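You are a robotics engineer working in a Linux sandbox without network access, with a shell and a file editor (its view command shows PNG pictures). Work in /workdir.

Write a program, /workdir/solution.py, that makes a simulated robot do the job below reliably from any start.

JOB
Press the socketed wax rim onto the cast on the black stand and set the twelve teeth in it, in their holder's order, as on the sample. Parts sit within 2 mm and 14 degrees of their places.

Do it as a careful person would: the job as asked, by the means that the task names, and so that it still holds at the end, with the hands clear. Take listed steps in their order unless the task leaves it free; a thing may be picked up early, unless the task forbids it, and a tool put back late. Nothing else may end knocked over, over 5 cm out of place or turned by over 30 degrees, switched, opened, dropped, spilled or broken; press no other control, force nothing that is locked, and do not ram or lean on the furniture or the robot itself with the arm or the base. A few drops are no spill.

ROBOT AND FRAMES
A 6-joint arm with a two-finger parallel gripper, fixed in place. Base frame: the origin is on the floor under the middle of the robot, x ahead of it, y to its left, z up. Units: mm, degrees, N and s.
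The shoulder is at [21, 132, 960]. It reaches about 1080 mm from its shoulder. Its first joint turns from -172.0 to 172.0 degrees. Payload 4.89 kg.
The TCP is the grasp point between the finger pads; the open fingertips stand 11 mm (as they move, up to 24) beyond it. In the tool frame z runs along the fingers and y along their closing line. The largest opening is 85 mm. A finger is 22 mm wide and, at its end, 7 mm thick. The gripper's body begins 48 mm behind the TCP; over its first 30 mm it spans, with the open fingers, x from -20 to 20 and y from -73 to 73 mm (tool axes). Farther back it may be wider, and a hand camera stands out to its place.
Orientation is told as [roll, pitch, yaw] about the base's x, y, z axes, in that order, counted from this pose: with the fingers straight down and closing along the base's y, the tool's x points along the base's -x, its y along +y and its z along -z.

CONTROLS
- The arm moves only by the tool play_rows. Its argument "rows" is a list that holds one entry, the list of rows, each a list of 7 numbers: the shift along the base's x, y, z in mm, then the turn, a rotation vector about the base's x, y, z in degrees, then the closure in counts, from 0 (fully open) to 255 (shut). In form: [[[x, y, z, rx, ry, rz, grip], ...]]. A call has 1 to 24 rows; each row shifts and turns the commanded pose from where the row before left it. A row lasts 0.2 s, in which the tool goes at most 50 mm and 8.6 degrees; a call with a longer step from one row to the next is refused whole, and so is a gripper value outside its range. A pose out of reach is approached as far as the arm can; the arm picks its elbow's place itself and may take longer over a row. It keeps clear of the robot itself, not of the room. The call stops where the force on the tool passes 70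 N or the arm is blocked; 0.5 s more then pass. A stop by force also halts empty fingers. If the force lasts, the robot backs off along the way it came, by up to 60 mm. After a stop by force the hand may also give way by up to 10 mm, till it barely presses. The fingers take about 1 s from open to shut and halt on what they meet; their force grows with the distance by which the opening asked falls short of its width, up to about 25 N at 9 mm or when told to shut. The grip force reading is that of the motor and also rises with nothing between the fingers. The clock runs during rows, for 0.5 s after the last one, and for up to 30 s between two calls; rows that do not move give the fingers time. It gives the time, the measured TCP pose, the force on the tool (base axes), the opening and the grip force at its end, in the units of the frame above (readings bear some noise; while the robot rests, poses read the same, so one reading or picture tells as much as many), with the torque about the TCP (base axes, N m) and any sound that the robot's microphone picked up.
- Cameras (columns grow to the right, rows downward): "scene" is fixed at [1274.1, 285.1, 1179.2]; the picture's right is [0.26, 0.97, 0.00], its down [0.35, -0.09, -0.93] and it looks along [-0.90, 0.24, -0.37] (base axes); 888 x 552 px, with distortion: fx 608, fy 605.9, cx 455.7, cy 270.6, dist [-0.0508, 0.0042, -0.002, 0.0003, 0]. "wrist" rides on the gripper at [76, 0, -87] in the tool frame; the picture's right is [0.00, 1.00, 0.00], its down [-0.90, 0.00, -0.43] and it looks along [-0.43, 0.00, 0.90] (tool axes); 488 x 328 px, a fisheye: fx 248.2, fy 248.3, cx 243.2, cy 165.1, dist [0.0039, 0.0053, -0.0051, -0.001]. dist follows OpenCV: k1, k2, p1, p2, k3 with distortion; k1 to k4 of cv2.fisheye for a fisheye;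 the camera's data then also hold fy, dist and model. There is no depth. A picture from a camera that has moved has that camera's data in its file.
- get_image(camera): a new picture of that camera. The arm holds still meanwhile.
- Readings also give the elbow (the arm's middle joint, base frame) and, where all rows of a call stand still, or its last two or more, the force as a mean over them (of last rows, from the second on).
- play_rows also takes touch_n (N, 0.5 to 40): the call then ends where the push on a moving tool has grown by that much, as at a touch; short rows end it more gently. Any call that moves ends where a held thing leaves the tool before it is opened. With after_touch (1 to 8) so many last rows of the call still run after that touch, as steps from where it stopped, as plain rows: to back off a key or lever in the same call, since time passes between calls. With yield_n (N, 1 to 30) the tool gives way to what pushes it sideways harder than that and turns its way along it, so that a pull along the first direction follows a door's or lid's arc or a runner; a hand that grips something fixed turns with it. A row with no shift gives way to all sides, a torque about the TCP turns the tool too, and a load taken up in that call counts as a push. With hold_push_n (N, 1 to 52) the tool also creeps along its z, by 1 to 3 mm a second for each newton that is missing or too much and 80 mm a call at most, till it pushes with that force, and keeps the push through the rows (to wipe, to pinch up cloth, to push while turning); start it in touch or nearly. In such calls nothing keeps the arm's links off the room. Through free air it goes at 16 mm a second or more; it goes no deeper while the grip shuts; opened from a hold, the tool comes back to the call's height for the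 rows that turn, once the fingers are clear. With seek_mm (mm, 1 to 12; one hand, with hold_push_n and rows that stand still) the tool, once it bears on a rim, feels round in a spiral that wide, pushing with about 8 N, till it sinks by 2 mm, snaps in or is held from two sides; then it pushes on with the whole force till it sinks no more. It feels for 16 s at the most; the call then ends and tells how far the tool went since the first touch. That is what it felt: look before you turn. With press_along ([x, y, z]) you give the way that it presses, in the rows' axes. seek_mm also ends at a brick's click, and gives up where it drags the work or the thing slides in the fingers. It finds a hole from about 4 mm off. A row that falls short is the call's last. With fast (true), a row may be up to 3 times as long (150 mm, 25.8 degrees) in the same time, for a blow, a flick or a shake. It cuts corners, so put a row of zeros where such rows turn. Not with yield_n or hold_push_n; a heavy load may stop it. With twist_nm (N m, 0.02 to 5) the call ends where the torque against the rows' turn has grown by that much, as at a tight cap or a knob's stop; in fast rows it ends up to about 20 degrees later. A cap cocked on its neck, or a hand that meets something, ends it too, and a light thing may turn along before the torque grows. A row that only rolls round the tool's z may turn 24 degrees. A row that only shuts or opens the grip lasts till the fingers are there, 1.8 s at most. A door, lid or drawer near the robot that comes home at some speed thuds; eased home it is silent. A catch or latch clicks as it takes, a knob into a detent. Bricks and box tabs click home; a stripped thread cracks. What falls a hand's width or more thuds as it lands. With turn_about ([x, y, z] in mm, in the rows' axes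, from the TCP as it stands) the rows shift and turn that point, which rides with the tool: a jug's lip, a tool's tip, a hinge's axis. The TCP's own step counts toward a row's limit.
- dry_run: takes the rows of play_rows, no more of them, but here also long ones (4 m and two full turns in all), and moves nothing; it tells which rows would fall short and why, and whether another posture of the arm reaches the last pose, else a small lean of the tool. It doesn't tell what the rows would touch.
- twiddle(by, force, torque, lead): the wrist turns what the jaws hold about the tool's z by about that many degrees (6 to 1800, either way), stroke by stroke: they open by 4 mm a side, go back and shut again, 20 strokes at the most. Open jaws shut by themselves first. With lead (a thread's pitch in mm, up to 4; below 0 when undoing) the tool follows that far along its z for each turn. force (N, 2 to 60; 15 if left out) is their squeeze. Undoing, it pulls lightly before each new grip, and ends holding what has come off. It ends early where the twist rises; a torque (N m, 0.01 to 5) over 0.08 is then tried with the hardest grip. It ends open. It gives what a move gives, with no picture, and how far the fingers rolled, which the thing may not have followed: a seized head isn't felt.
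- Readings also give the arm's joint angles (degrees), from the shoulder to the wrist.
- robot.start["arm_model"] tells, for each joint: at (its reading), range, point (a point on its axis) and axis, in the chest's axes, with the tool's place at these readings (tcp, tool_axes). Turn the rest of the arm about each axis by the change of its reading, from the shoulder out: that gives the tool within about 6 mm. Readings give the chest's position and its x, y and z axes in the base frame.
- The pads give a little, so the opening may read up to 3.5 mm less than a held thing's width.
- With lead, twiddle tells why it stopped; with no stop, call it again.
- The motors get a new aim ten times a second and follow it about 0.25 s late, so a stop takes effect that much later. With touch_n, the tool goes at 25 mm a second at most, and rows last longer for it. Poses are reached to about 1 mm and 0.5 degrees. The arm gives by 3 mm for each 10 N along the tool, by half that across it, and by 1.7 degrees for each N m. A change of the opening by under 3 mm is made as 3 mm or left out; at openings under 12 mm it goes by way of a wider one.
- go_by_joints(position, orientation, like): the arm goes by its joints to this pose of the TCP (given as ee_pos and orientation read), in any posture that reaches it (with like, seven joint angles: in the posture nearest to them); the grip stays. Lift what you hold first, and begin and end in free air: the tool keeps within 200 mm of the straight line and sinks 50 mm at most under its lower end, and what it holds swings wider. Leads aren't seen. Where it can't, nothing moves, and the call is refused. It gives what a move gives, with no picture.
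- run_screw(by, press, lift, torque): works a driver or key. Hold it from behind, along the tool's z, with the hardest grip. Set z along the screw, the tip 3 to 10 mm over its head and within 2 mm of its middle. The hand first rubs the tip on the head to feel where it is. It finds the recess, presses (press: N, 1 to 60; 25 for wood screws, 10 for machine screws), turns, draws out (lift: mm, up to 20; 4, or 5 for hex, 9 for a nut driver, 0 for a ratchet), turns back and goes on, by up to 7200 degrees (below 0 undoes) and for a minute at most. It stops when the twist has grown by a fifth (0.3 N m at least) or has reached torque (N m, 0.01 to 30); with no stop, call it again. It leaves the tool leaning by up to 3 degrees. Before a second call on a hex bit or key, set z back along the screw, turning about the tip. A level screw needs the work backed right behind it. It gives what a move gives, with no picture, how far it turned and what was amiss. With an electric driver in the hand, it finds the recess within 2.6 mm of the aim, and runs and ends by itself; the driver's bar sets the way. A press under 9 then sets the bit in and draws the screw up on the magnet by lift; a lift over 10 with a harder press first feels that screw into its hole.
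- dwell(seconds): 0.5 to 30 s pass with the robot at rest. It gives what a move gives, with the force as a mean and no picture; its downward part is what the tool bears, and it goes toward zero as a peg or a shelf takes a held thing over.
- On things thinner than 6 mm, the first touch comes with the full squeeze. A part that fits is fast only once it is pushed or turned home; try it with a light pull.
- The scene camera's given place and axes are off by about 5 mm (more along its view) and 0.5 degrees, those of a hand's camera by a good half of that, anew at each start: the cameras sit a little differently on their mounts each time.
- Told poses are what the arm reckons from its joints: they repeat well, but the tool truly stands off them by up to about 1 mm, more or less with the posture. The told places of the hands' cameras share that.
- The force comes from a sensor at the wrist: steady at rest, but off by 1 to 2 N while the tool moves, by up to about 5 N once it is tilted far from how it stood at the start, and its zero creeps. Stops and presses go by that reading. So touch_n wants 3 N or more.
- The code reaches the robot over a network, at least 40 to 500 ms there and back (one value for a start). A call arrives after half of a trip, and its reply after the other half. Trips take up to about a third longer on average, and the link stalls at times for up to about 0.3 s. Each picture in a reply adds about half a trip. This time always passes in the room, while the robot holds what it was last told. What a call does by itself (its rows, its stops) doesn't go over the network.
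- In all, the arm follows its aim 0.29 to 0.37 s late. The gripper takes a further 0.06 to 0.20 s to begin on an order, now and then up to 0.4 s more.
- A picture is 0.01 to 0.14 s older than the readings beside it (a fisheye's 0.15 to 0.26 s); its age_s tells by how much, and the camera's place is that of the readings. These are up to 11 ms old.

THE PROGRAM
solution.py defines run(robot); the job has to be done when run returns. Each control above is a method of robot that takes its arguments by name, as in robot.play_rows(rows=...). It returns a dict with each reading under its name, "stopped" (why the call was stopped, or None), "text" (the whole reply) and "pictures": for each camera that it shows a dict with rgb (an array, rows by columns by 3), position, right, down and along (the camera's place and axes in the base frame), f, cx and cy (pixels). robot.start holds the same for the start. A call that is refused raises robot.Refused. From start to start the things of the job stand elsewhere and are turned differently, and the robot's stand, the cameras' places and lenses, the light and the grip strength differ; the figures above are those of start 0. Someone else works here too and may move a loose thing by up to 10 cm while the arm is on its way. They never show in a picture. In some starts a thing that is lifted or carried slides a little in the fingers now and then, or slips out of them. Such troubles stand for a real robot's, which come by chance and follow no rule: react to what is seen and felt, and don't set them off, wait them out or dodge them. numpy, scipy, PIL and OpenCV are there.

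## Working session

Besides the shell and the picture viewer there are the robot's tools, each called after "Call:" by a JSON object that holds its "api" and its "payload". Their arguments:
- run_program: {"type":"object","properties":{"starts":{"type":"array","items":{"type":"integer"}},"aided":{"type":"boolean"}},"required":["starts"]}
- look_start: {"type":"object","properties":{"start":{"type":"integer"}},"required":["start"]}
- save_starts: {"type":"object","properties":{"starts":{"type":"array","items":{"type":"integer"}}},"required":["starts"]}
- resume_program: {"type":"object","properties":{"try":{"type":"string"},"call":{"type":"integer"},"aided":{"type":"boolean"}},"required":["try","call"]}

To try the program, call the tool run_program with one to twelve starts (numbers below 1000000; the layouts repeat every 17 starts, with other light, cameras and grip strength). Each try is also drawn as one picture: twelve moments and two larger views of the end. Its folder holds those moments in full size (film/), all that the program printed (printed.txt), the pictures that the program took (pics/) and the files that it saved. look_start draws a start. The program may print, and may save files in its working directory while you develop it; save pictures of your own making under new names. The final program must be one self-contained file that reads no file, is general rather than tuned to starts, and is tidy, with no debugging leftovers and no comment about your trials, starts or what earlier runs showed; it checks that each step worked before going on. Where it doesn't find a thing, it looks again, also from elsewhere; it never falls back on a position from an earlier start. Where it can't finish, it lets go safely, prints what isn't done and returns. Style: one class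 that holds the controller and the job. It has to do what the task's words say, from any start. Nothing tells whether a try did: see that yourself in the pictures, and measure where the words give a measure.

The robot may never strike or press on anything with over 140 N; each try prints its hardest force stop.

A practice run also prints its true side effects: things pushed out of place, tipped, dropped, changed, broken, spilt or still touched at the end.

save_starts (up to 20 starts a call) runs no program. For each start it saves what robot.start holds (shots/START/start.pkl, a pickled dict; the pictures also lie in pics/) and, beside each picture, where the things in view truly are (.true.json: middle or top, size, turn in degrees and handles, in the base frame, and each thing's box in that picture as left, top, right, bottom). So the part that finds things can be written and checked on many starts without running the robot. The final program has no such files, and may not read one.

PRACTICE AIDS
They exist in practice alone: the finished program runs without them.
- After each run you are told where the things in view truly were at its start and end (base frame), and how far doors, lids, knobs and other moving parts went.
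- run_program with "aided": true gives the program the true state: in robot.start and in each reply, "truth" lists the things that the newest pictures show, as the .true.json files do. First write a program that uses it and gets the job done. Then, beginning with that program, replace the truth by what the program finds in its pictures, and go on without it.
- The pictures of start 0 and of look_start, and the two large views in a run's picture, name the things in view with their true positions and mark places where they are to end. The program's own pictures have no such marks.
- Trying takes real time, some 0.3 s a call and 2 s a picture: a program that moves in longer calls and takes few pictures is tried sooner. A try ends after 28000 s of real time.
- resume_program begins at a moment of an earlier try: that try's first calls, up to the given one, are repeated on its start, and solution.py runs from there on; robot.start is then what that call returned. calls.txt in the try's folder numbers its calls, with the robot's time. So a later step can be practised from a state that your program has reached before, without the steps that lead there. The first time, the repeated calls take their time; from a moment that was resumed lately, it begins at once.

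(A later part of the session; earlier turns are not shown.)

Call:
{"api": "run_program", "payload": {"starts": [41,42,43,44,45,46,47,48,49,50,51,52], "aided": false}}

```text
start 41: the program ran to its end; ended at 1320 s after 651 calls; force stops 0; side effects: none; picture: runs/032_start41/film.png
truly, at the start (base frame, mm): cast stand middle [707.0, 369.0, 809.0], turned 64.0 degrees; large cheek tooth middle [627.0, 447.0, 787.0], turned -37.0 degrees; small cheek tooth middle [766.0, 572.0, 787.0], turned -171.0 degrees; pointed tooth middle [779.0, 477.0, 796.0], turned -132.0 degrees; wide front tooth middle [553.0, 464.0, 783.0], turned -29.0 degrees; narrow front tooth middle [596.0, 540.0, 787.0], turned -93.0 degrees; pointed tooth middle [585.0, 454.0, 788.0], turned 48.0 degrees; small cheek tooth middle [668.0, 485.0, 787.0], turned -36.0 degrees; small cheek tooth middle [578.0, 425.0, 787.0], turned -150.0 degrees; large cheek tooth middle [914.0, 347.0, 787.0], turned 23.0 degrees; socketed wax rim middle [555.0, 624.0, 788.0], turned 23.0 degrees; sample denture middle [817.0, 294.0, 803.0], turned -49.0 degrees
truly, at the end (base frame, mm): cast stand middle [707.0, 369.0, 809.0], turned 64.0 degrees; large cheek tooth middle [706.0, 396.0, 847.0], turned -36.0 degrees; small cheek tooth middle [702.0, 351.0, 847.0], turned -5.0 degrees; small cheek tooth middle [719.0, 385.0, 847.0], turned 134.0 degrees; pointed tooth middle [711.0, 350.0, 849.0], turned 3.0 degrees; narrow front tooth middle [718.0, 352.0, 848.0], turned 17.0 degrees; wide front tooth middle [726.0, 356.0, 848.0], turned 40.0 degrees; wide front tooth middle [730.0, 364.0, 848.0], turned 89.0 degrees; narrow front tooth middle [728.0, 372.0, 848.0],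 turned 114.0 degrees; pointed tooth middle [724.0, 379.0, 849.0], turned -53.0 degrees; small cheek tooth middle [713.0, 390.0, 847.0], turned 139.0 degrees; small cheek tooth middle [695.0, 352.0, 847.0], turned 170.0 degrees; large cheek tooth middle [686.0, 354.0, 847.0], turned -15.0 degrees; socketed wax rim middle [710.0, 368.0, 838.0], turned 65.0 degrees; tooth holder middle [792.0, 481.0, 786.0], turned -45.0 degrees; sample denture middle [817.0, 294.0, 803.0], turned -49.0 degrees
truly, parts that move: curing box door turns from 0 (shut) to 115 (open) degrees: 0 at the start, 0 to 0 on the way, 0 at the end; top drawer slides from 0 (shut) to 320 (open) mm: 0 at the start, 0 to 0 on the way, 0 at the end; tooth box lid turns from 0 (shut) to 170 (open) degrees: -0 at the start, -0 to -0 on the way, -0 at the end; kitchen scale tare button slides from 0 (shut) to 2 (open) mm: -0 at the start, -0 to -0 on the way, -0 at the end; tooth box lid turns from 0 (shut) to 170 (open) degrees: -0 at the start, -0 to -0 on the way, -0 at the end; tooth box lid turns from 0 (shut) to 170 (open) degrees: -0 at the start, -0 to -0 on the way, -0 at the end; tooth box lid turns from 0 (shut) to 170 (open) degrees: -0 at the start, -0 to -0 on the way, -0 at the end; start button slides from 0 (shut) to 3 (open) mm: -0 at the start, -0 to -0 on the way, -0 at the end
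Trouble: the premolar is not where it was.
The rim and all teeth are set.

start 42: the program ran to its end; ended at 2973 s after 1424 calls; force stops 0; side effects: none; picture: runs/032_start42/film.png
truly, at the start (base frame, mm): cast stand middle [578.0, 327.0, 809.0], turned -49.0 degrees; large cheek tooth middle [792.0, 315.0, 787.0], turned -91.0 degrees; small cheek tooth middle [655.0, 305.0, 787.0], turned 115.0 degrees; small cheek tooth middle [552.0, 401.0, 787.0], turned 128.0 degrees; pointed tooth middle [468.0, 368.0, 788.0], turned -135.0 degrees; narrow front tooth middle [476.0, 576.0, 783.0], turned 3.0 degrees; wide front tooth middle [455.0, 392.0, 788.0], turned -72.0 degrees; wide front tooth middle [776.0, 277.0, 788.0], turned 103.0 degrees; narrow front tooth middle [617.0, 388.0, 787.0], turned -108.0 degrees; pointed tooth middle [532.0, 441.0, 788.0], turned -109.0 degrees; small cheek tooth middle [724.0, 333.0, 795.0], turned 142.0 degrees; small cheek tooth middle [733.0, 278.0, 787.0], turned -115.0 degrees; large cheek tooth middle [674.0, 477.0, 785.0], turned 131.0 degrees; socketed wax rim middle [472.0, 472.0, 788.0], turned 180.0 degrees
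truly, at the end (base frame, mm): cast stand middle [578.0, 327.0, 809.0], turned -49.0 degrees; large cheek tooth middle [603.0, 318.0, 847.0], turned -148.0 degrees; small cheek tooth middle [562.0, 339.0, 847.0], turned -117.0 degrees; small cheek tooth middle [588.0, 310.0, 847.0], turned 21.0 degrees; pointed tooth middle [559.0, 331.0, 849.0], turned 70.0 degrees; narrow front tooth middle [558.0, 324.0, 848.0], turned 84.0 degrees; wide front tooth middle [558.0, 315.0, 848.0], turned -72.0 degrees; wide front tooth middle [564.0, 308.0, 848.0], turned 155.0 degrees; narrow front tooth middle [573.0, 307.0, 848.0], turned -178.0 degrees; pointed tooth middle [580.0, 308.0, 849.0], turned -167.0 degrees; small cheek tooth middle [595.0, 313.0, 847.0], turned -153.0 degrees; small cheek tooth middle [566.0, 345.0, 847.0], turned -123.0 degrees; large cheek tooth middle [572.0, 353.0, 847.0], turned 52.0 degrees; socketed wax rim middle [576.0, 325.0, 838.0], turned -48.0 degrees; tooth holder middle [657.0, 423.0, 786.0], turned -42.0 degrees; sample denture middle [675.0, 223.0, 803.0], turned -49.0 degrees
truly, parts that move: kitchen scale tare button slides from 0 (shut) to 2 (open) mm: -0 at the start, -0 to -0 on the way, -0 at the end
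Trouble: the rim slipped out of the fingers.
Trouble: the rim slipped out of the fingers.
Trouble: the wide incisor slipped out of the fingers.
Trouble: the wide incisor slipped out of the fingers.
Trouble: the wide incisor slipped out of the fingers.
Trouble: the wide incisor slipped out of the fingers.
Trouble: the molar is not where it was.
Trouble: the molar is not where it was.
Trouble: the molar is not where it was.
Trouble: the molar is not where it was.
Trouble: the molar is not where it was.
Trouble: the molar is not where it was.
Trouble: the molar is not where it was.
The rim and all teeth are set.

start 43: the program ran to its end; ended at 1144 s after 566 calls; force stops 0; side effects: none; picture: runs/032_start43/film.png
truly, at the start (base frame, mm): cast stand middle [668.0, 333.0, 809.0], turned -139.0 degrees; large cheek tooth middle [636.0, 488.0, 787.0], turned 1.0 degrees; small cheek tooth middle [516.0, 462.0, 787.0], turned 53.0 degrees; small cheek tooth middle [775.0, 274.0, 787.0], turned -54.0 degrees; pointed tooth middle [652.0, 546.0, 788.0], turned 128.0 degrees; narrow front tooth middle [739.0, 299.0, 783.0], turned -18.0 degrees; wide front tooth middle [603.0, 416.0, 788.0], turned -5.0 degrees; wide front tooth middle [645.0, 418.0, 788.0], turned -60.0 degrees; narrow front tooth middle [873.0, 246.0, 787.0], turned -36.0 degrees; pointed tooth middle [919.0, 259.0, 788.0], turned -73.0 degrees; small cheek tooth middle [659.0, 215.0, 787.0], turned -83.0 degrees; small cheek tooth middle [867.0, 316.0, 787.0], turned 5.0 degrees; large cheek tooth middle [725.0, 250.0, 787.0], turned 45.0 degrees; socketed wax rim middle [571.0, 477.0, 788.0], turned -44.0 degrees
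truly, at the end (base frame, mm): cast stand middle [668.0, 333.0, 809.0], turned -139.0 degrees; large cheek tooth middle [659.0, 308.0, 847.0], turned 121.0 degrees; small cheek tooth middle [651.0, 323.0, 847.0], turned 109.0 degrees; small cheek tooth middle [655.0, 316.0, 847.0], turned 116.0 degrees; pointed tooth middle [649.0, 331.0, 849.0], turned 102.0 degrees; wide front tooth middle [650.0, 347.0, 848.0], turned -114.0 degrees; wide front tooth middle [657.0, 353.0, 848.0], turned 17.0 degrees; pointed tooth middle [672.0, 351.0, 849.0], turned 160.0 degrees; small cheek tooth middle [680.0, 348.0, 847.0], turned 151.0 degrees; small cheek tooth middle [686.0, 344.0, 847.0], turned -32.0 degrees; large cheek tooth middle [694.0, 339.0, 847.0], turned -39.0 degrees; socketed wax rim middle [666.0, 335.0, 838.0], turned -139.0 degrees; tooth holder middle [757.0, 375.0, 786.0], turned -45.0 degrees; sample denture middle [781.0, 187.0, 803.0], turned -49.0 degrees; sponge middle [817.0, 463.0, 796.0]; tall snuffing thimble middle [700.0, 544.0, 797.0], turned -45.0 degrees
truly, parts that move: kitchen scale tare button slides from 0 (shut) to 2 (open) mm: -0 at the start, -0 to -0 on the way, -0 at the end
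The rim and all teeth are set.

start 44: the program ran to its end; ended at 1525 s after 803 calls; force stops 0; side effects: none; picture: runs/032_start44/film.png
truly, at the start (base frame, mm): cast stand middle [562.0, 481.0, 809.0], turned -40.0 degrees; large cheek tooth middle [565.0, 374.0, 787.0], turned 72.0 degrees; small cheek tooth middle [595.0, 566.0, 784.0], turned 11.0 degrees; small cheek tooth middle [582.0, 601.0, 795.0], turned 121.0 degrees; narrow front tooth middle [635.0, 513.0, 783.0], turned 76.0 degrees; wide front tooth middle [686.0, 490.0, 796.0], turned -35.0 degrees; wide front tooth middle [636.0, 441.0, 783.0], turned 66.0 degrees; pointed tooth middle [613.0, 537.0, 783.0], turned 65.0 degrees; small cheek tooth middle [613.0, 644.0, 787.0], turned 110.0 degrees; large cheek tooth middle [439.0, 515.0, 787.0], turned 151.0 degrees; socketed wax rim middle [426.0, 694.0, 788.0], turned -57.0 degrees
truly, at the end (base frame, mm): cast stand middle [562.0, 481.0, 809.0], turned -40.0 degrees; large cheek tooth middle [588.0, 476.0, 847.0], turned 41.0 degrees; small cheek tooth middle [547.0, 497.0, 847.0], turned -114.0 degrees; small cheek tooth middle [581.0, 470.0, 847.0], turned -145.0 degrees; pointed tooth middle [567.0, 463.0, 849.0], turned 21.0 degrees; narrow front tooth middle [542.0, 475.0, 848.0], turned 92.0 degrees; wide front tooth middle [551.0, 461.0, 848.0], turned -16.0 degrees; wide front tooth middle [544.0, 466.0, 848.0], turned 116.0 degrees; narrow front tooth middle [559.0, 460.0, 848.0], turned 7.0 degrees; pointed tooth middle [543.0, 483.0, 849.0], turned -100.0 degrees; small cheek tooth middle [544.0, 491.0, 847.0], turned 71.0 degrees; small cheek tooth middle [574.0, 466.0, 847.0], turned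 -152.0 degrees; large cheek tooth middle [552.0, 506.0, 847.0], turned -118.0 degrees; socketed wax rim middle [560.0, 479.0, 838.0], turned -40.0 degrees; tooth holder middle [678.0, 524.0, 786.0], turned -45.0 degrees; sample denture middle [675.0, 364.0, 803.0], turned -49.0 degrees
truly, parts that move: curing box door turns from 0 (shut) to 115 (open) degrees: 0 at the start, 0 to 0 on the way, 0 at the end; kitchen scale tare button slides from 0 (shut) to 2 (open) mm: -0 at the start, -0 to -0 on the way, -0 at the end; top drawer slides from 0 (shut) to 320 (open) mm: 0 at the start, 0 to 0 on the way, 0 at the end; start button slides from 0 (shut) to 3 (open) mm: -0 at the start, -0 to -0 on the way, -0 at the end
Trouble: the premolar was not gripped as planned.
The rim and all teeth are set.

start 45: the program ran to its end; ended at 1288 s after 661 calls; force stops 0; side effects: none; picture: runs/032_start45/film.png
truly, at the start (base frame, mm): cast stand middle [599.0, 314.0, 809.0], turned 129.0 degrees; large cheek tooth middle [688.0, 430.0, 787.0], turned -71.0 degrees; small cheek tooth middle [626.0, 240.0, 787.0], turned -131.0 degrees; small cheek tooth middle [536.0, 227.0, 787.0], turned -55.0 degrees; pointed tooth middle [548.0, 465.0, 788.0], turned 0.0 degrees; narrow front tooth middle [679.0, 299.0, 783.0], turned -125.0 degrees; wide front tooth middle [739.0, 282.0, 788.0], turned 88.0 degrees; wide front tooth middle [720.0, 248.0, 788.0], turned -175.0 degrees; narrow front tooth middle [805.0, 200.0, 787.0], turned -124.0 degrees; pointed tooth middle [659.0, 274.0, 788.0], turned 44.0 degrees; small cheek tooth middle [677.0, 337.0, 787.0], turned -62.0 degrees; small cheek tooth middle [484.0, 449.0, 787.0],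 turned -96.0 degrees; large cheek tooth middle [699.0, 224.0, 787.0], turned 153.0 degrees; socketed wax rim middle [501.0, 378.0, 788.0], turned 26.0 degrees; sample denture middle [746.0, 152.0, 803.0], turned -49.0 degrees
truly, at the end (base frame, mm): cast stand middle [599.0, 314.0, 809.0], turned 129.0 degrees; large cheek tooth middle [603.0, 287.0, 847.0], turned 47.0 degrees; small cheek tooth middle [613.0, 301.0, 847.0], turned 59.0 degrees; small cheek tooth middle [590.0, 331.0, 847.0], turned -165.0 degrees; pointed tooth middle [597.0, 333.0, 849.0], turned 8.0 degrees; narrow front tooth middle [619.0, 315.0, 848.0], turned -101.0 degrees; wide front tooth middle [619.0, 324.0, 848.0], turned -77.0 degrees; wide front tooth middle [613.0, 331.0, 848.0], turned 152.0 degrees; narrow front tooth middle [605.0, 333.0, 848.0], turned 175.0 degrees; pointed tooth middle [617.0, 308.0, 849.0], turned -114.0 degrees; small cheek tooth middle [609.0, 294.0, 847.0], turned 53.0 degrees; small cheek tooth middle [583.0, 328.0, 847.0], turned 22.0 degrees; large cheek tooth middle [574.0, 324.0, 847.0], turned 28.0 degrees; socketed wax rim middle [601.0, 315.0, 838.0], turned 128.0 degrees; tooth holder middle [721.0, 338.0, 786.0], turned -45.0 degrees; sample denture middle [746.0, 152.0, 803.0], turned -49.0 degrees
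truly, parts that move: kitchen scale tare button slides from 0 (shut) to 2 (open) mm: -0 at the start, -0 to -0 on the way, -0 at the end
The rim and all teeth are set.

start 46: the program ran to its end; ended at 1302 s after 598 calls; force stops 0; side effects: none; picture: runs/032_start46/film.png
truly, at the start (base frame, mm): cast stand middle [480.0, 408.0, 809.0], turned -42.0 degrees; large cheek tooth middle [340.0, 460.0, 787.0], turned 122.0 degrees; small cheek tooth middle [360.0, 534.0, 787.0], turned 157.0 degrees; pointed tooth middle [388.0, 655.0, 788.0], turned 153.0 degrees; narrow front tooth middle [530.0, 373.0, 783.0], turned -118.0 degrees; wide front tooth middle [319.0, 488.0, 788.0], turned -21.0 degrees; wide front tooth middle [377.0, 606.0, 788.0], turned -105.0 degrees; narrow front tooth middle [343.0, 586.0, 787.0], turned -175.0 degrees; pointed tooth middle [459.0, 652.0, 788.0], turned 57.0 degrees; small cheek tooth middle [479.0, 311.0, 787.0], turned -94.0 degrees; small cheek tooth middle [566.0, 428.0, 787.0], turned 118.0 degrees; large cheek tooth middle [453.0, 517.0, 787.0], turned 75.0 degrees; socketed wax rim middle [395.0, 484.0, 788.0], turned -47.0 degrees
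truly, at the end (base frame, mm): cast stand middle [508.0, 444.0, 809.0], turned -43.0 degrees; large cheek tooth middle [499.0, 469.0, 847.0], turned -122.0 degrees; small cheek tooth middle [491.0, 454.0, 847.0], turned -111.0 degrees; small cheek tooth middle [526.0, 432.0, 847.0], turned -147.0 degrees; pointed tooth middle [512.0, 426.0, 849.0], turned 18.0 degrees; narrow front tooth middle [488.0, 439.0, 848.0], turned 89.0 degrees; wide front tooth middle [490.0, 430.0, 848.0], turned -67.0 degrees; wide front tooth middle [496.0, 424.0, 848.0], turned -17.0 degrees; pointed tooth middle [489.0, 446.0, 849.0], turned 79.0 degrees; small cheek tooth middle [520.0, 429.0, 847.0], turned -153.0 degrees; small cheek tooth middle [494.0, 461.0, 847.0], turned -117.0 degrees; large cheek tooth middle [534.0, 438.0, 847.0], turned 38.0 degrees; socketed wax rim middle [507.0, 442.0, 838.0], turned -42.0 degrees; tooth holder middle [580.0, 481.0, 786.0], turned -45.0 degrees; sample denture middle [605.0, 293.0, 803.0], turned -49.0 degrees; sponge middle [640.0, 569.0, 796.0]
truly, parts that move: kitchen scale tare button slides from 0 (shut) to 2 (open) mm: -0 at the start, -0 to -0 on the way, -0 at the end; top drawer slides from 0 (shut) to 320 (open) mm: 0 at the start, 0 to 0 on the way, 0 at the end
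Trouble: the cast could not be measured.
The rim and all teeth are set.

start 47: the program ran to its end; ended at 1421 s after 738 calls; force stops 0; side effects: none; picture: runs/032_start47/film.png
truly, at the start (base frame, mm): cast stand middle [636.0, 235.0, 809.0], turned -7.0 degrees; large cheek tooth middle [475.0, 442.0, 787.0], turned 143.0 degrees; small cheek tooth middle [822.0, 194.0, 787.0], turned 138.0 degrees; small cheek tooth middle [525.0, 294.0, 787.0], turned -140.0 degrees; pointed tooth middle [559.0, 438.0, 788.0], turned -31.0 degrees; narrow front tooth middle [778.0, 235.0, 783.0], turned 140.0 degrees; wide front tooth middle [791.0, 328.0, 788.0], turned 123.0 degrees; wide front tooth middle [735.0, 249.0, 788.0], turned 32.0 degrees; narrow front tooth middle [615.0, 362.0, 787.0], turned -84.0 degrees; pointed tooth middle [449.0, 412.0, 788.0], turned -116.0 degrees; small cheek tooth middle [626.0, 473.0, 787.0], turned 4.0 degrees; small cheek tooth middle [678.0, 318.0, 787.0], turned -134.0 degrees; large cheek tooth middle [592.0, 348.0, 787.0], turned -58.0 degrees; socketed wax rim middle [530.0, 376.0, 788.0], turned 44.0 degrees; hot rim plate middle [639.0, 591.0, 789.0], turned -42.0 degrees; tall snuffing thimble middle [665.0, 509.0, 797.0], turned -45.0 degrees
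truly, at the end (base frame, mm): cast stand middle [636.0, 235.0, 809.0], turned -7.0 degrees; large cheek tooth middle [661.0, 245.0, 847.0], turned -106.0 degrees; small cheek tooth middle [615.0, 241.0, 847.0], turned -80.0 degrees; small cheek tooth middle [617.0, 233.0, 847.0], turned 105.0 degrees; pointed tooth middle [651.0, 222.0, 849.0], turned 55.0 degrees; narrow front tooth middle [624.0, 219.0, 848.0], turned 127.0 degrees; wide front tooth middle [630.0, 213.0, 848.0], turned 150.0 degrees; wide front tooth middle [639.0, 212.0, 848.0], turned 19.0 degrees; narrow front tooth middle [646.0, 216.0, 848.0], turned 43.0 degrees; pointed tooth middle [620.0, 226.0, 849.0], turned -66.0 degrees; small cheek tooth middle [655.0, 229.0, 847.0], turned -116.0 degrees; small cheek tooth middle [658.0, 236.0, 847.0], turned -111.0 degrees; large cheek tooth middle [614.0, 250.0, 847.0], turned -85.0 degrees; socketed wax rim middle [636.0, 232.0, 838.0], turned -6.0 degrees; tooth holder middle [721.0, 339.0, 786.0], turned -45.0 degrees; sample denture middle [746.0, 152.0, 803.0], turned -49.0 degrees
truly, parts that move: kitchen scale tare button slides from 0 (shut) to 2 (open) mm: -0 at the start, -0 to -0 on the way, -0 at the end
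Trouble: the molar is not where it was.
The rim and all teeth are set.

start 48: the program ran to its end; ended at 1341 s after 750 calls; force stops 0; side effects: none; picture: runs/032_start48/film.png
truly, at the start (base frame, mm): cast stand middle [589.0, 363.0, 809.0], turned 69.0 degrees; large cheek tooth middle [524.0, 428.0, 787.0], turned -3.0 degrees; small cheek tooth middle [632.0, 484.0, 795.0], turned -59.0 degrees; small cheek tooth middle [478.0, 425.0, 787.0], turned 35.0 degrees; pointed tooth middle [585.0, 565.0, 788.0], turned 89.0 degrees; narrow front tooth middle [792.0, 323.0, 783.0], turned 32.0 degrees; wide front tooth middle [586.0, 515.0, 796.0], turned 145.0 degrees; wide front tooth middle [807.0, 333.0, 783.0], turned -92.0 degrees; narrow front tooth middle [705.0, 360.0, 787.0], turned 129.0 degrees; pointed tooth middle [625.0, 273.0, 788.0], turned 31.0 degrees; small cheek tooth middle [557.0, 493.0, 787.0], turned 88.0 degrees; small cheek tooth middle [797.0, 307.0, 787.0], turned 9.0 degrees; large cheek tooth middle [545.0, 460.0, 787.0], turned -130.0 degrees; socketed wax rim middle [446.0, 491.0, 788.0], turned 40.0 degrees
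truly, at the end (base frame, mm): cast stand middle [589.0, 363.0, 809.0], turned 69.0 degrees; large cheek tooth middle [568.0, 345.0, 847.0], turned 170.0 degrees; small cheek tooth middle [598.0, 380.0, 847.0], turned -42.0 degrees; small cheek tooth middle [578.0, 344.0, 847.0], turned 175.0 degrees; pointed tooth middle [604.0, 374.0, 849.0], turned -50.0 degrees; narrow front tooth middle [601.0, 346.0, 848.0], turned 21.0 degrees; wide front tooth middle [611.0, 360.0, 848.0], turned -86.0 degrees; wide front tooth middle [608.0, 351.0, 848.0], turned 45.0 degrees; narrow front tooth middle [608.0, 367.0, 848.0], turned -62.0 degrees; pointed tooth middle [593.0, 344.0, 849.0], turned -171.0 degrees; small cheek tooth middle [592.0, 384.0, 847.0], turned -35.0 degrees; small cheek tooth middle [585.0, 344.0, 847.0], turned 179.0 degrees; large cheek tooth middle [585.0, 389.0, 847.0], turned -30.0 degrees; socketed wax rim middle [591.0, 362.0, 838.0], turned 69.0 degrees; tooth holder middle [686.0, 445.0, 786.0], turned -45.0 degrees; sample denture middle [711.0, 258.0, 803.0], turned -49.0 degrees
truly, parts that move: kitchen scale tare button slides from 0 (shut) to 2 (open) mm: -0 at the start, -0 to -0 on the way, -0 at the end
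The rim and all teeth are set.

start 49: the program ran to its end; ended at 1201 s after 632 calls; force stops 0; side effects: none; picture: runs/032_start49/film.png
truly, at the start (base frame, mm): cast stand middle [485.0, 494.0, 809.0], turned 43.0 degrees; large cheek tooth middle [532.0, 346.0, 787.0], turned -142.0 degrees; small cheek tooth middle [495.0, 707.0, 787.0], turned 113.0 degrees; small cheek tooth middle [517.0, 419.0, 787.0], turned 128.0 degrees; pointed tooth middle [499.0, 388.0, 788.0], turned -116.0 degrees; narrow front tooth middle [737.0, 341.0, 783.0], turned 68.0 degrees; wide front tooth middle [786.0, 393.0, 788.0], turned -61.0 degrees; wide front tooth middle [533.0, 438.0, 788.0], turned -113.0 degrees; narrow front tooth middle [723.0, 387.0, 787.0], turned 162.0 degrees; small cheek tooth middle [441.0, 656.0, 787.0], turned -94.0 degrees; small cheek tooth middle [587.0, 413.0, 787.0], turned 56.0 degrees; large cheek tooth middle [564.0, 469.0, 787.0], turned -135.0 degrees; socketed wax rim middle [347.0, 579.0, 788.0], turned 179.0 degrees
truly, at the end (base frame, mm): cast stand middle [485.0, 494.0, 809.0], turned 43.0 degrees; large cheek tooth middle [459.0, 488.0, 847.0], turned -37.0 degrees; small cheek tooth middle [467.0, 482.0, 847.0], turned -33.0 degrees; small cheek tooth middle [473.0, 478.0, 847.0], turned 154.0 degrees; pointed tooth middle [481.0, 475.0, 849.0], turned -19.0 degrees; narrow front tooth middle [488.0, 473.0, 848.0], turned 173.0 degrees; wide front tooth middle [504.0, 480.0, 848.0], turned 65.0 degrees; wide front tooth middle [497.0, 474.0, 848.0], turned 17.0 degrees; narrow front tooth middle [505.0, 489.0, 848.0], turned 89.0 degrees; pointed tooth middle [504.0, 496.0, 849.0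], turned -79.0 degrees; small cheek tooth middle [502.0, 504.0, 847.0], turned 111.0 degrees; small cheek tooth middle [499.0, 511.0, 847.0], turned -64.0 degrees; large cheek tooth middle [494.0, 519.0, 847.0], turned 120.0 degrees; socketed wax rim middle [487.0, 492.0, 838.0], turned 42.0 degrees; tooth holder middle [615.0, 516.0, 786.0], turned -45.0 degrees; sample denture middle [640.0, 329.0, 803.0], turned -49.0 degrees
truly, parts that move: kitchen scale tare button slides from 0 (shut) to 2 (open) mm: -0 at the start, -0 to -0 on the way, -0 at the end; top drawer slides from 0 (shut) to 320 (open) mm: 0 at the start, 0 to 0 on the way, 0 at the end
The rim and all teeth are set.

start 50: the program ran to its end; ended at 2059 s after 1107 calls; force stops 0; side effects: none; picture: runs/032_start50/film.png
truly, at the start (base frame, mm): cast stand middle [659.0, 385.0, 809.0], turned -42.0 degrees; socketed wax rim middle [517.0, 561.0, 788.0], turned -81.0 degrees
truly, at the end (base frame, mm): cast stand middle [659.0, 385.0, 809.0], turned -42.0 degrees; large cheek tooth middle [650.0, 410.0, 847.0], turned 58.0 degrees; small cheek tooth middle [643.0, 395.0, 847.0], turned 69.0 degrees; small cheek tooth middle [678.0, 373.0, 847.0], turned -147.0 degrees; pointed tooth middle [663.0, 366.0, 849.0], turned 19.0 degrees; narrow front tooth middle [639.0, 379.0, 848.0], turned 91.0 degrees; wide front tooth middle [648.0, 365.0, 848.0], turned -17.0 degrees; wide front tooth middle [641.0, 371.0, 848.0], turned 113.0 degrees; narrow front tooth middle [656.0, 365.0, 848.0], turned -174.0 degrees; pointed tooth middle [640.0, 387.0, 849.0], turned 79.0 degrees; small cheek tooth middle [671.0, 369.0, 847.0], turned 27.0 degrees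; small cheek tooth middle [646.0, 402.0, 847.0], turned 63.0 degrees; large cheek tooth middle [685.0, 378.0, 847.0], turned -143.0 degrees; socketed wax rim middle [658.0, 383.0, 838.0], turned -42.0 degrees; tooth holder middle [721.0, 481.0, 786.0], turned -45.0 degrees; sample denture middle [746.0, 293.0, 803.0], turned -49.0 degrees
truly, parts that move: curing box door turns from 0 (shut) to 115 (open) degrees: 0 at the start, 0 to 0 on the way, 0 at the end; top drawer slides from 0 (shut) to 320 (open) mm: 0 at the start, 0 to 0 on the way, 0 at the end; tooth box lid turns from 0 (shut) to 170 (open) degrees: -0 at the start, -0 to -0 on the way, -0 at the end; kitchen scale tare button slides from 0 (shut) to 2 (open) mm: -0 at the start, -0 to -0 on the way, -0 at the end; start button slides from 0 (shut) to 3 (open) mm: -0 at the start, -0 to -0 on the way, -0 at the end; tooth box lid turns from 0 (shut) to 170 (open) degrees: -0 at the start, -0 to -0 on the way, -0 at the end; tooth box lid turns from 0 (shut) to 170 (open) degrees: -0 at the start, -0 to -0 on the way, -0 at the end; lathe switch turns from 0 (shut) to 44 (open) degrees: -0 at the start, -0 to -0 on the way, -0 at the end
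Trouble: there is no room to grip the rim.
Trouble: there is no room to grip the rim.
Trouble: there is no room to grip the canine.
The rim and all teeth are set.

start 51: the program ran to its end; ended at 1559 s after 783 calls; force stops 0; side effects: none; picture: runs/032_start51/film.png
truly, at the start (base frame, mm): cast stand middle [643.0, 477.0, 809.0], turned -180.0 degrees; large cheek tooth middle [670.0, 572.0, 795.0], turned 156.0 degrees; small cheek tooth middle [519.0, 483.0, 787.0], turned -21.0 degrees; small cheek tooth middle [840.0, 415.0, 787.0], turned -148.0 degrees; pointed tooth middle [847.0, 454.0, 788.0], turned -178.0 degrees; narrow front tooth middle [717.0, 536.0, 795.0], turned -163.0 degrees; narrow front tooth middle [835.0, 383.0, 787.0], turned 121.0 degrees; pointed tooth middle [506.0, 508.0, 788.0], turned 2.0 degrees; small cheek tooth middle [699.0, 416.0, 787.0], turned 128.0 degrees; small cheek tooth middle [752.0, 491.0, 795.0], turned 172.0 degrees; large cheek tooth middle [844.0, 495.0, 787.0], turned -87.0 degrees; socketed wax rim middle [543.0, 550.0, 788.0], turned -37.0 degrees
truly, at the end (base frame, mm): cast stand middle [643.0, 477.0, 809.0], turned -180.0 degrees; large cheek tooth middle [619.0, 464.0, 847.0], turned 81.0 degrees; small cheek tooth middle [664.0, 474.0, 847.0], turned 106.0 degrees; small cheek tooth middle [621.0, 473.0, 847.0], turned -105.0 degrees; pointed tooth middle [658.0, 488.0, 849.0], turned 122.0 degrees; narrow front tooth middle [631.0, 494.0, 848.0], turned -131.0 degrees; wide front tooth middle [647.0, 500.0, 848.0], turned -24.0 degrees; wide front tooth middle [637.0, 500.0, 848.0], turned 25.0 degrees; pointed tooth middle [627.0, 488.0, 849.0], turned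 -117.0 degrees; small cheek tooth middle [662.0, 481.0, 847.0], turned -66.0 degrees; small cheek tooth middle [623.0, 480.0, 847.0], turned 71.0 degrees; large cheek tooth middle [666.0, 464.0, 847.0], turned -79.0 degrees; socketed wax rim middle [643.0, 480.0, 838.0], turned -179.0 degrees; tooth holder middle [721.0, 552.0, 786.0], turned -45.0 degrees; sample denture middle [746.0, 364.0, 803.0], turned -49.0 degrees; sponge middle [781.0, 640.0, 796.0]
truly, parts that move: kitchen scale tare button slides from 0 (shut) to 2 (open) mm: -0 at the start, -0 to -0 on the way, -0 at the end; top drawer slides from 0 (shut) to 320 (open) mm: 0 at the start, 0 to 0 on the way, 0 at the end
Trouble: the wide incisor slipped out of the fingers.
Trouble: the wide incisor slipped out of the fingers.
The rim and all teeth are set.

start 52: the program ran to its end; ended at 1265 s after 727 calls; force stops 0; side effects: none; picture: runs/032_start52/film.png
truly, at the start (base frame, mm): cast stand middle [536.0, 386.0, 809.0], turned 53.0 degrees; socketed wax rim middle [466.0, 507.0, 788.0], turned 128.0 degrees; tooth holder middle [615.0, 516.0, 786.0], turned -45.0 degrees
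truly, at the end (base frame, mm): cast stand middle [536.0, 386.0, 809.0], turned 53.0 degrees; large cheek tooth middle [512.0, 374.0, 847.0], turned 154.0 degrees; small cheek tooth middle [528.0, 369.0, 847.0], turned -14.0 degrees; small cheek tooth middle [521.0, 371.0, 847.0], turned -19.0 degrees; pointed tooth middle [536.0, 367.0, 849.0], turned -7.0 degrees; narrow front tooth middle [544.0, 367.0, 848.0], turned -173.0 degrees; wide front tooth middle [552.0, 369.0, 848.0], turned 30.0 degrees; wide front tooth middle [557.0, 377.0, 848.0], turned -101.0 degrees; narrow front tooth middle [557.0, 385.0, 848.0], turned 104.0 degrees; pointed tooth middle [554.0, 393.0, 849.0], turned -67.0 degrees; small cheek tooth middle [550.0, 400.0, 847.0], turned -56.0 degrees; small cheek tooth middle [545.0, 406.0, 847.0], turned -53.0 degrees; large cheek tooth middle [539.0, 413.0, 847.0], turned -45.0 degrees; socketed wax rim middle [538.0, 385.0, 838.0], turned 55.0 degrees; tooth holder middle [615.0, 516.0, 786.0], turned -45.0 degrees; sample denture middle [640.0, 329.0, 803.0], turned -49.0 degrees
truly, parts that move: curing box door turns from 0 (shut) to 115 (open) degrees: 0 at the start, 0 to 0 on the way, 0 at the end; start button slides from 0 (shut) to 3 (open) mm: -0 at the start, -0 to -0 on the way, -0 at the end; top drawer slides from 0 (shut) to 320 (open) mm: 0 at the start, 0 to 0 on the way, 0 at the end; kitchen scale tare button slides from 0 (shut) to 2 (open) mm: -0 at the start, -0 to -0 on the way, -0 at the end; middle drawer slides from 0 (shut) to 320 (open) mm: 0 at the start, 0 to 0 on the way, 0 at the end; rag wheel turns from 0 (shut) to 360 (open) degrees: 0 at the start, 0 to 0 on the way, 0 at the end; lathe switch turns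 from 0 (shut) to 44 (open) degrees: -0 at the start, -0 to -0 on the way, -0 at the end; tooth box lid turns from 0 (shut) to 170 (open) degrees: -0 at the start, -0 to -0 on the way, -0 at the end
Trouble: the rim is not where it was.
The rim and all teeth are set.
```

View /workdir/runs/032_start43/film.png

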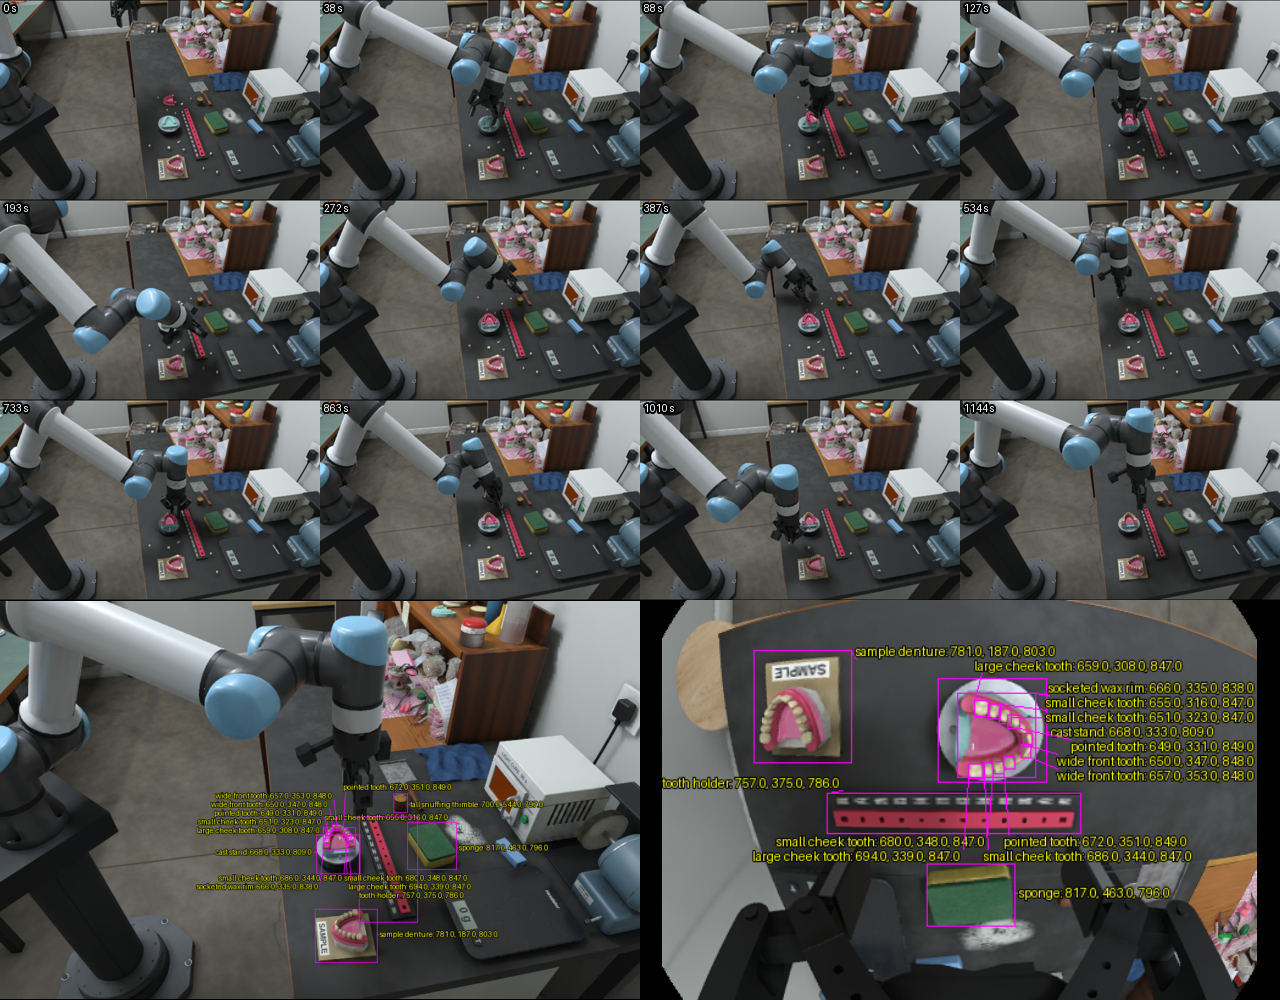

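View /workdir/runs/032_start46/film.png

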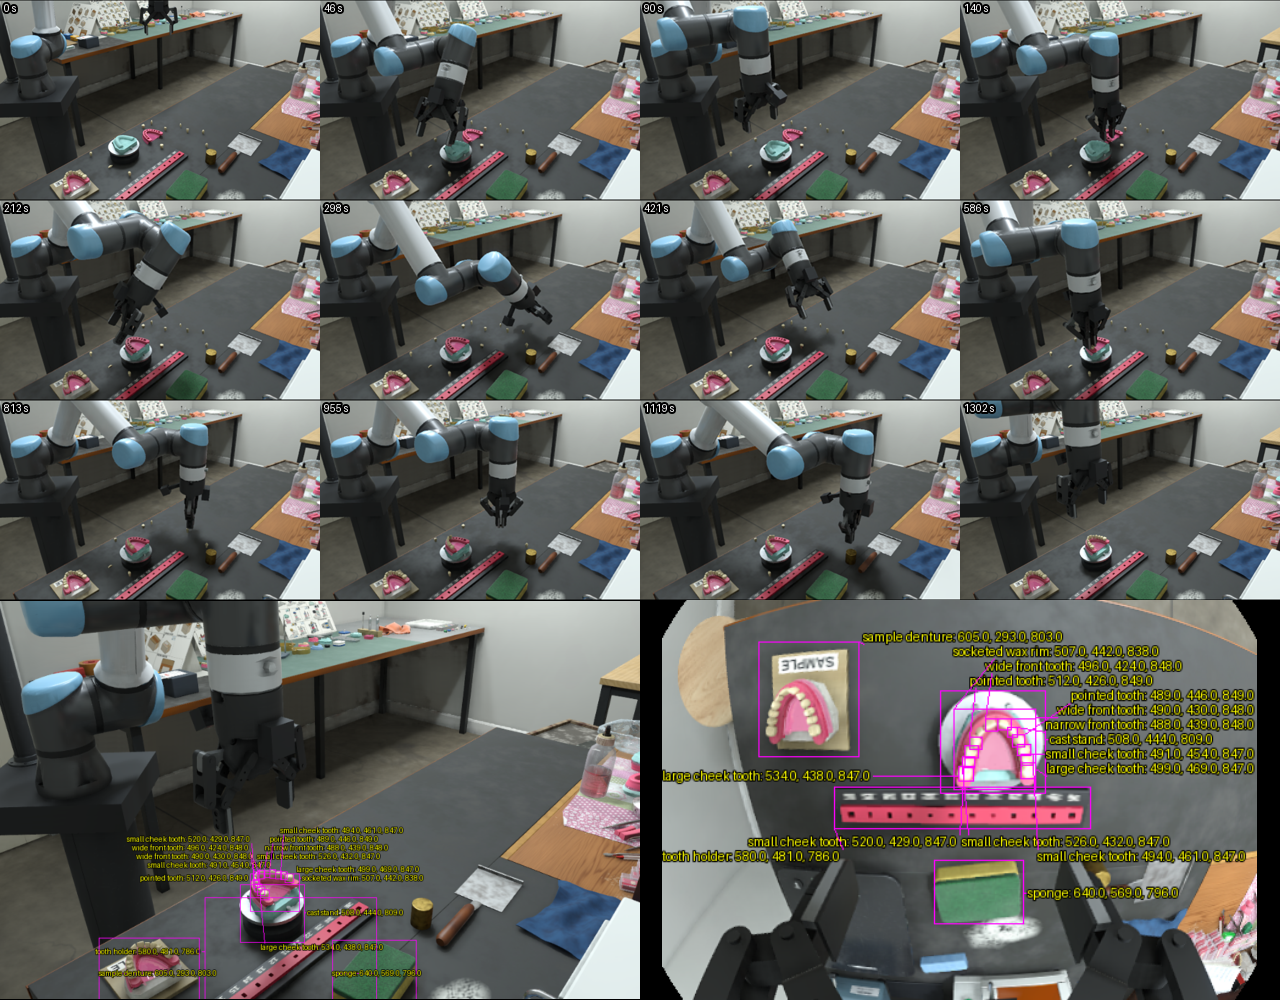

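```bash
cd /workdir/runs; for s in 42 43 46 51; do echo == $s; ls 032_start$s | head -20; ls 032_start$s/pics | grep -c png; ls 032_start$s/pics | tail -6; ls 032_start$s/film; done; head -60 032_start46/calls.txt | cut -c1-200
```

```text
== 42
calls.txt
film
film.png
pics
printed.txt
solution.py
476
993_wrist.json
993_wrist.png
996_wrist.json
996_wrist.png
999_wrist.json
999_wrist.png
00_0s.png
01_58s.png
02_150s.png
03_241s.png
04_489s.png
05_753s.png
06_1037s.png
07_1276s.png
08_1751s.png
09_2156s.png
10_2800s.png
11_2973s.png
== 43
calls.txt
film
film.png
pics
printed.txt
solution.py
168
617_wrist.json
617_wrist.png
619_wrist.json
619_wrist.png
621_wrist.json
621_wrist.png
00_0s.png
01_38s.png
02_88s.png
03_127s.png
04_193s.png
05_272s.png
06_387s.png
07_534s.png
08_733s.png
09_863s.png
10_1010s.png
11_1144s.png
== 46
calls.txt
film
film.png
pics
printed.txt
solution.py
187
649_wrist.json
649_wrist.png
651_wrist.json
651_wrist.png
653_wrist.json
653_wrist.png
00_0s.png
01_46s.png
02_90s.png
03_140s.png
04_212s.png
05_298s.png
06_421s.png
07_586s.png
08_813s.png
09_955s.png
10_1119s.png
11_1302s.png
== 51
calls.txt
film
film.png
pics
printed.txt
solution.py
223
841_wrist.json
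841_wrist.png
843_wrist.json
843_wrist.png
845_wrist.json
845_wrist.png
00_0s.png
01_53s.png
02_92s.png
03_155s.png
04_249s.png
05_354s.png
06_546s.png
07_709s.png
08_875s.png
09_1089s.png
10_1280s.png
11_1559s.png
1 4.1 s play_rows
2 4.4 s get_image
3 7.9 s play_rows
4 8.2 s get_image
5 10.8 s play_rows
6 11.2 s get_image
7 14.0 s play_rows
8 14.4 s get_image
9 17.2 s play_rows
10 17.5 s get_image
11 20.1 s play_rows
12 20.4 s get_image
13 23.0 s play_rows
14 23.4 s get_image
15 26.2 s play_rows
16 26.6 s get_image
17 30.8 s play_rows
18 31.1 s get_image
19 37.8 s play_rows
20 38.1 s get_image
21 41.5 s play_rows
22 41.9 s get_image
23 45.9 s play_rows
24 46.3 s get_image
25 52.2 s play_rows
26 53.8 s play_rows
27 55.5 s play_rows
28 55.9 s get_image
29 60.4 s play_rows
30 60.7 s get_image
31 63.3 s play_rows
32 63.6 s get_image
33 66.5 s play_rows
34 66.8 s get_image
35 69.6 s play_rows
36 69.9 s get_image
37 72.5 s play_rows
38 72.9 s get_image
39 75.5 s play_rows
40 75.8 s get_image
41 78.4 s play_rows
42 78.8 s get_image
43 82.5 s play_rows
44 82.9 s get_image
45 89.9 s play_rows
46 91.1 s play_rows
47 91.5 s get_image
48 95.5 s play_rows
49 95.8 s get_image
50 99.8 s play_rows
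51 100.2 s get_image
52 106.2 s play_rows
53 107.8 s play_rows
54 109.4 s play_rows
55 109.8 s get_image
56 115.1 s play_rows
57 117.7 s play_rows
58 118.1 s get_image
59 124.3 s play_rows
60 124.7 s get_image
```

```bash
cd /workdir; cmp solution.py dev/main.py && cmp solution.py runs/032_start41/solution.py && echo same
cat > dev/lastpics.py <<'E'
import glob,re,sys,cv2,numpy as np
rows=[]
for s in sys.argv[2:]:
    fs=sorted(glob.glob(f'/workdir/runs/032_start{s}/pics/*_wrist.png'),key=lambda f:int(re.findall(r'(\d+)_wrist',f)[0]))[-3:]
    r=[]
    for f in fs:
        im=cv2.imread(f)
        hsv=cv2.cvtColor(im,cv2.COLOR_BGR2HSV)
        im=im[20:260,100:390]
        im=cv2.resize(im,None,fx=1.7,fy=1.7,interpolation=cv2.INTER_CUBIC)
        cv2.putText(im,f"{s} {f.split('/')[-1]}",(4,16),0,0.55,(0,255,255),1)
        r.append(im)
    rows.append(np.hstack(r))
cv2.imwrite(sys.argv[1],np.vstack(rows))
E
python dev/lastpics.py /workdir/dev/end_a.png 43 46 51
python - <<'E'
import glob,re,cv2,json,numpy as np
fs=sorted(glob.glob('/workdir/runs/032_start46/pics/*_wrist.png'),key=lambda f:int(re.findall(r'(\d+)_wrist',f)[0]))[:14]
ims=[]
for f in fs:
    j=json.load(open(f[:-3]+'json'))
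    p=np.array(j['position']);r=np.array(j['right']);d=np.array(j['down']);a=np.array(j['along'])
    x=-0.9*d-0.43*a; z=-0.43*d+0.9*a
    print(f.split('/')[-1],'cam',p.round(),'tcp',(p-76*x+87*z).round())
    im=cv2.imread(f);cv2.putText(im,f.split('/')[-1],(30,20),0,0.6,(0,255,255),1);ims.append(im)
ims=ims[-9:]
cv2.imwrite('/workdir/dev/s46_early.png',np.vstack([np.hstack(ims[i:i+3]) for i in (0,3,6)]))
E
```

```text
same
000_wrist.png cam [ -18.  527. 1130.] tcp [  57.  527. 1042.]
002_wrist.png cam [ 459.  321. 1145.] tcp [ 541.  378. 1089.]
005_wrist.png cam [ 387.  582. 1029.] tcp [441. 636. 943.]
007_wrist.png cam [ 290.  482. 1030.] tcp [343. 536. 943.]
010_wrist.png cam [ 424.  349. 1030.] tcp [477. 403. 943.]
012_wrist.png cam [ 559.  216. 1031.] tcp [612. 270. 944.]
015_wrist.png cam [ 672.  301. 1030.] tcp [725. 355. 943.]
017_wrist.png cam [ 594.  407. 1029.] tcp [648. 461. 942.]
020_wrist.png cam [ 516.  512. 1031.] tcp [569. 566. 944.]
022_wrist.png cam [468. 402. 977.] tcp [534. 440. 890.]
025_wrist.png cam [503. 434. 977.] tcp [459. 372. 890.]
027_wrist.png cam [490. 485. 906.] tcp [491. 373. 878.]
030_wrist.png cam [431. 450. 905.] tcp [528. 395. 878.]
035_wrist.png cam [522. 358. 906.] tcp [466. 455. 878.]
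```

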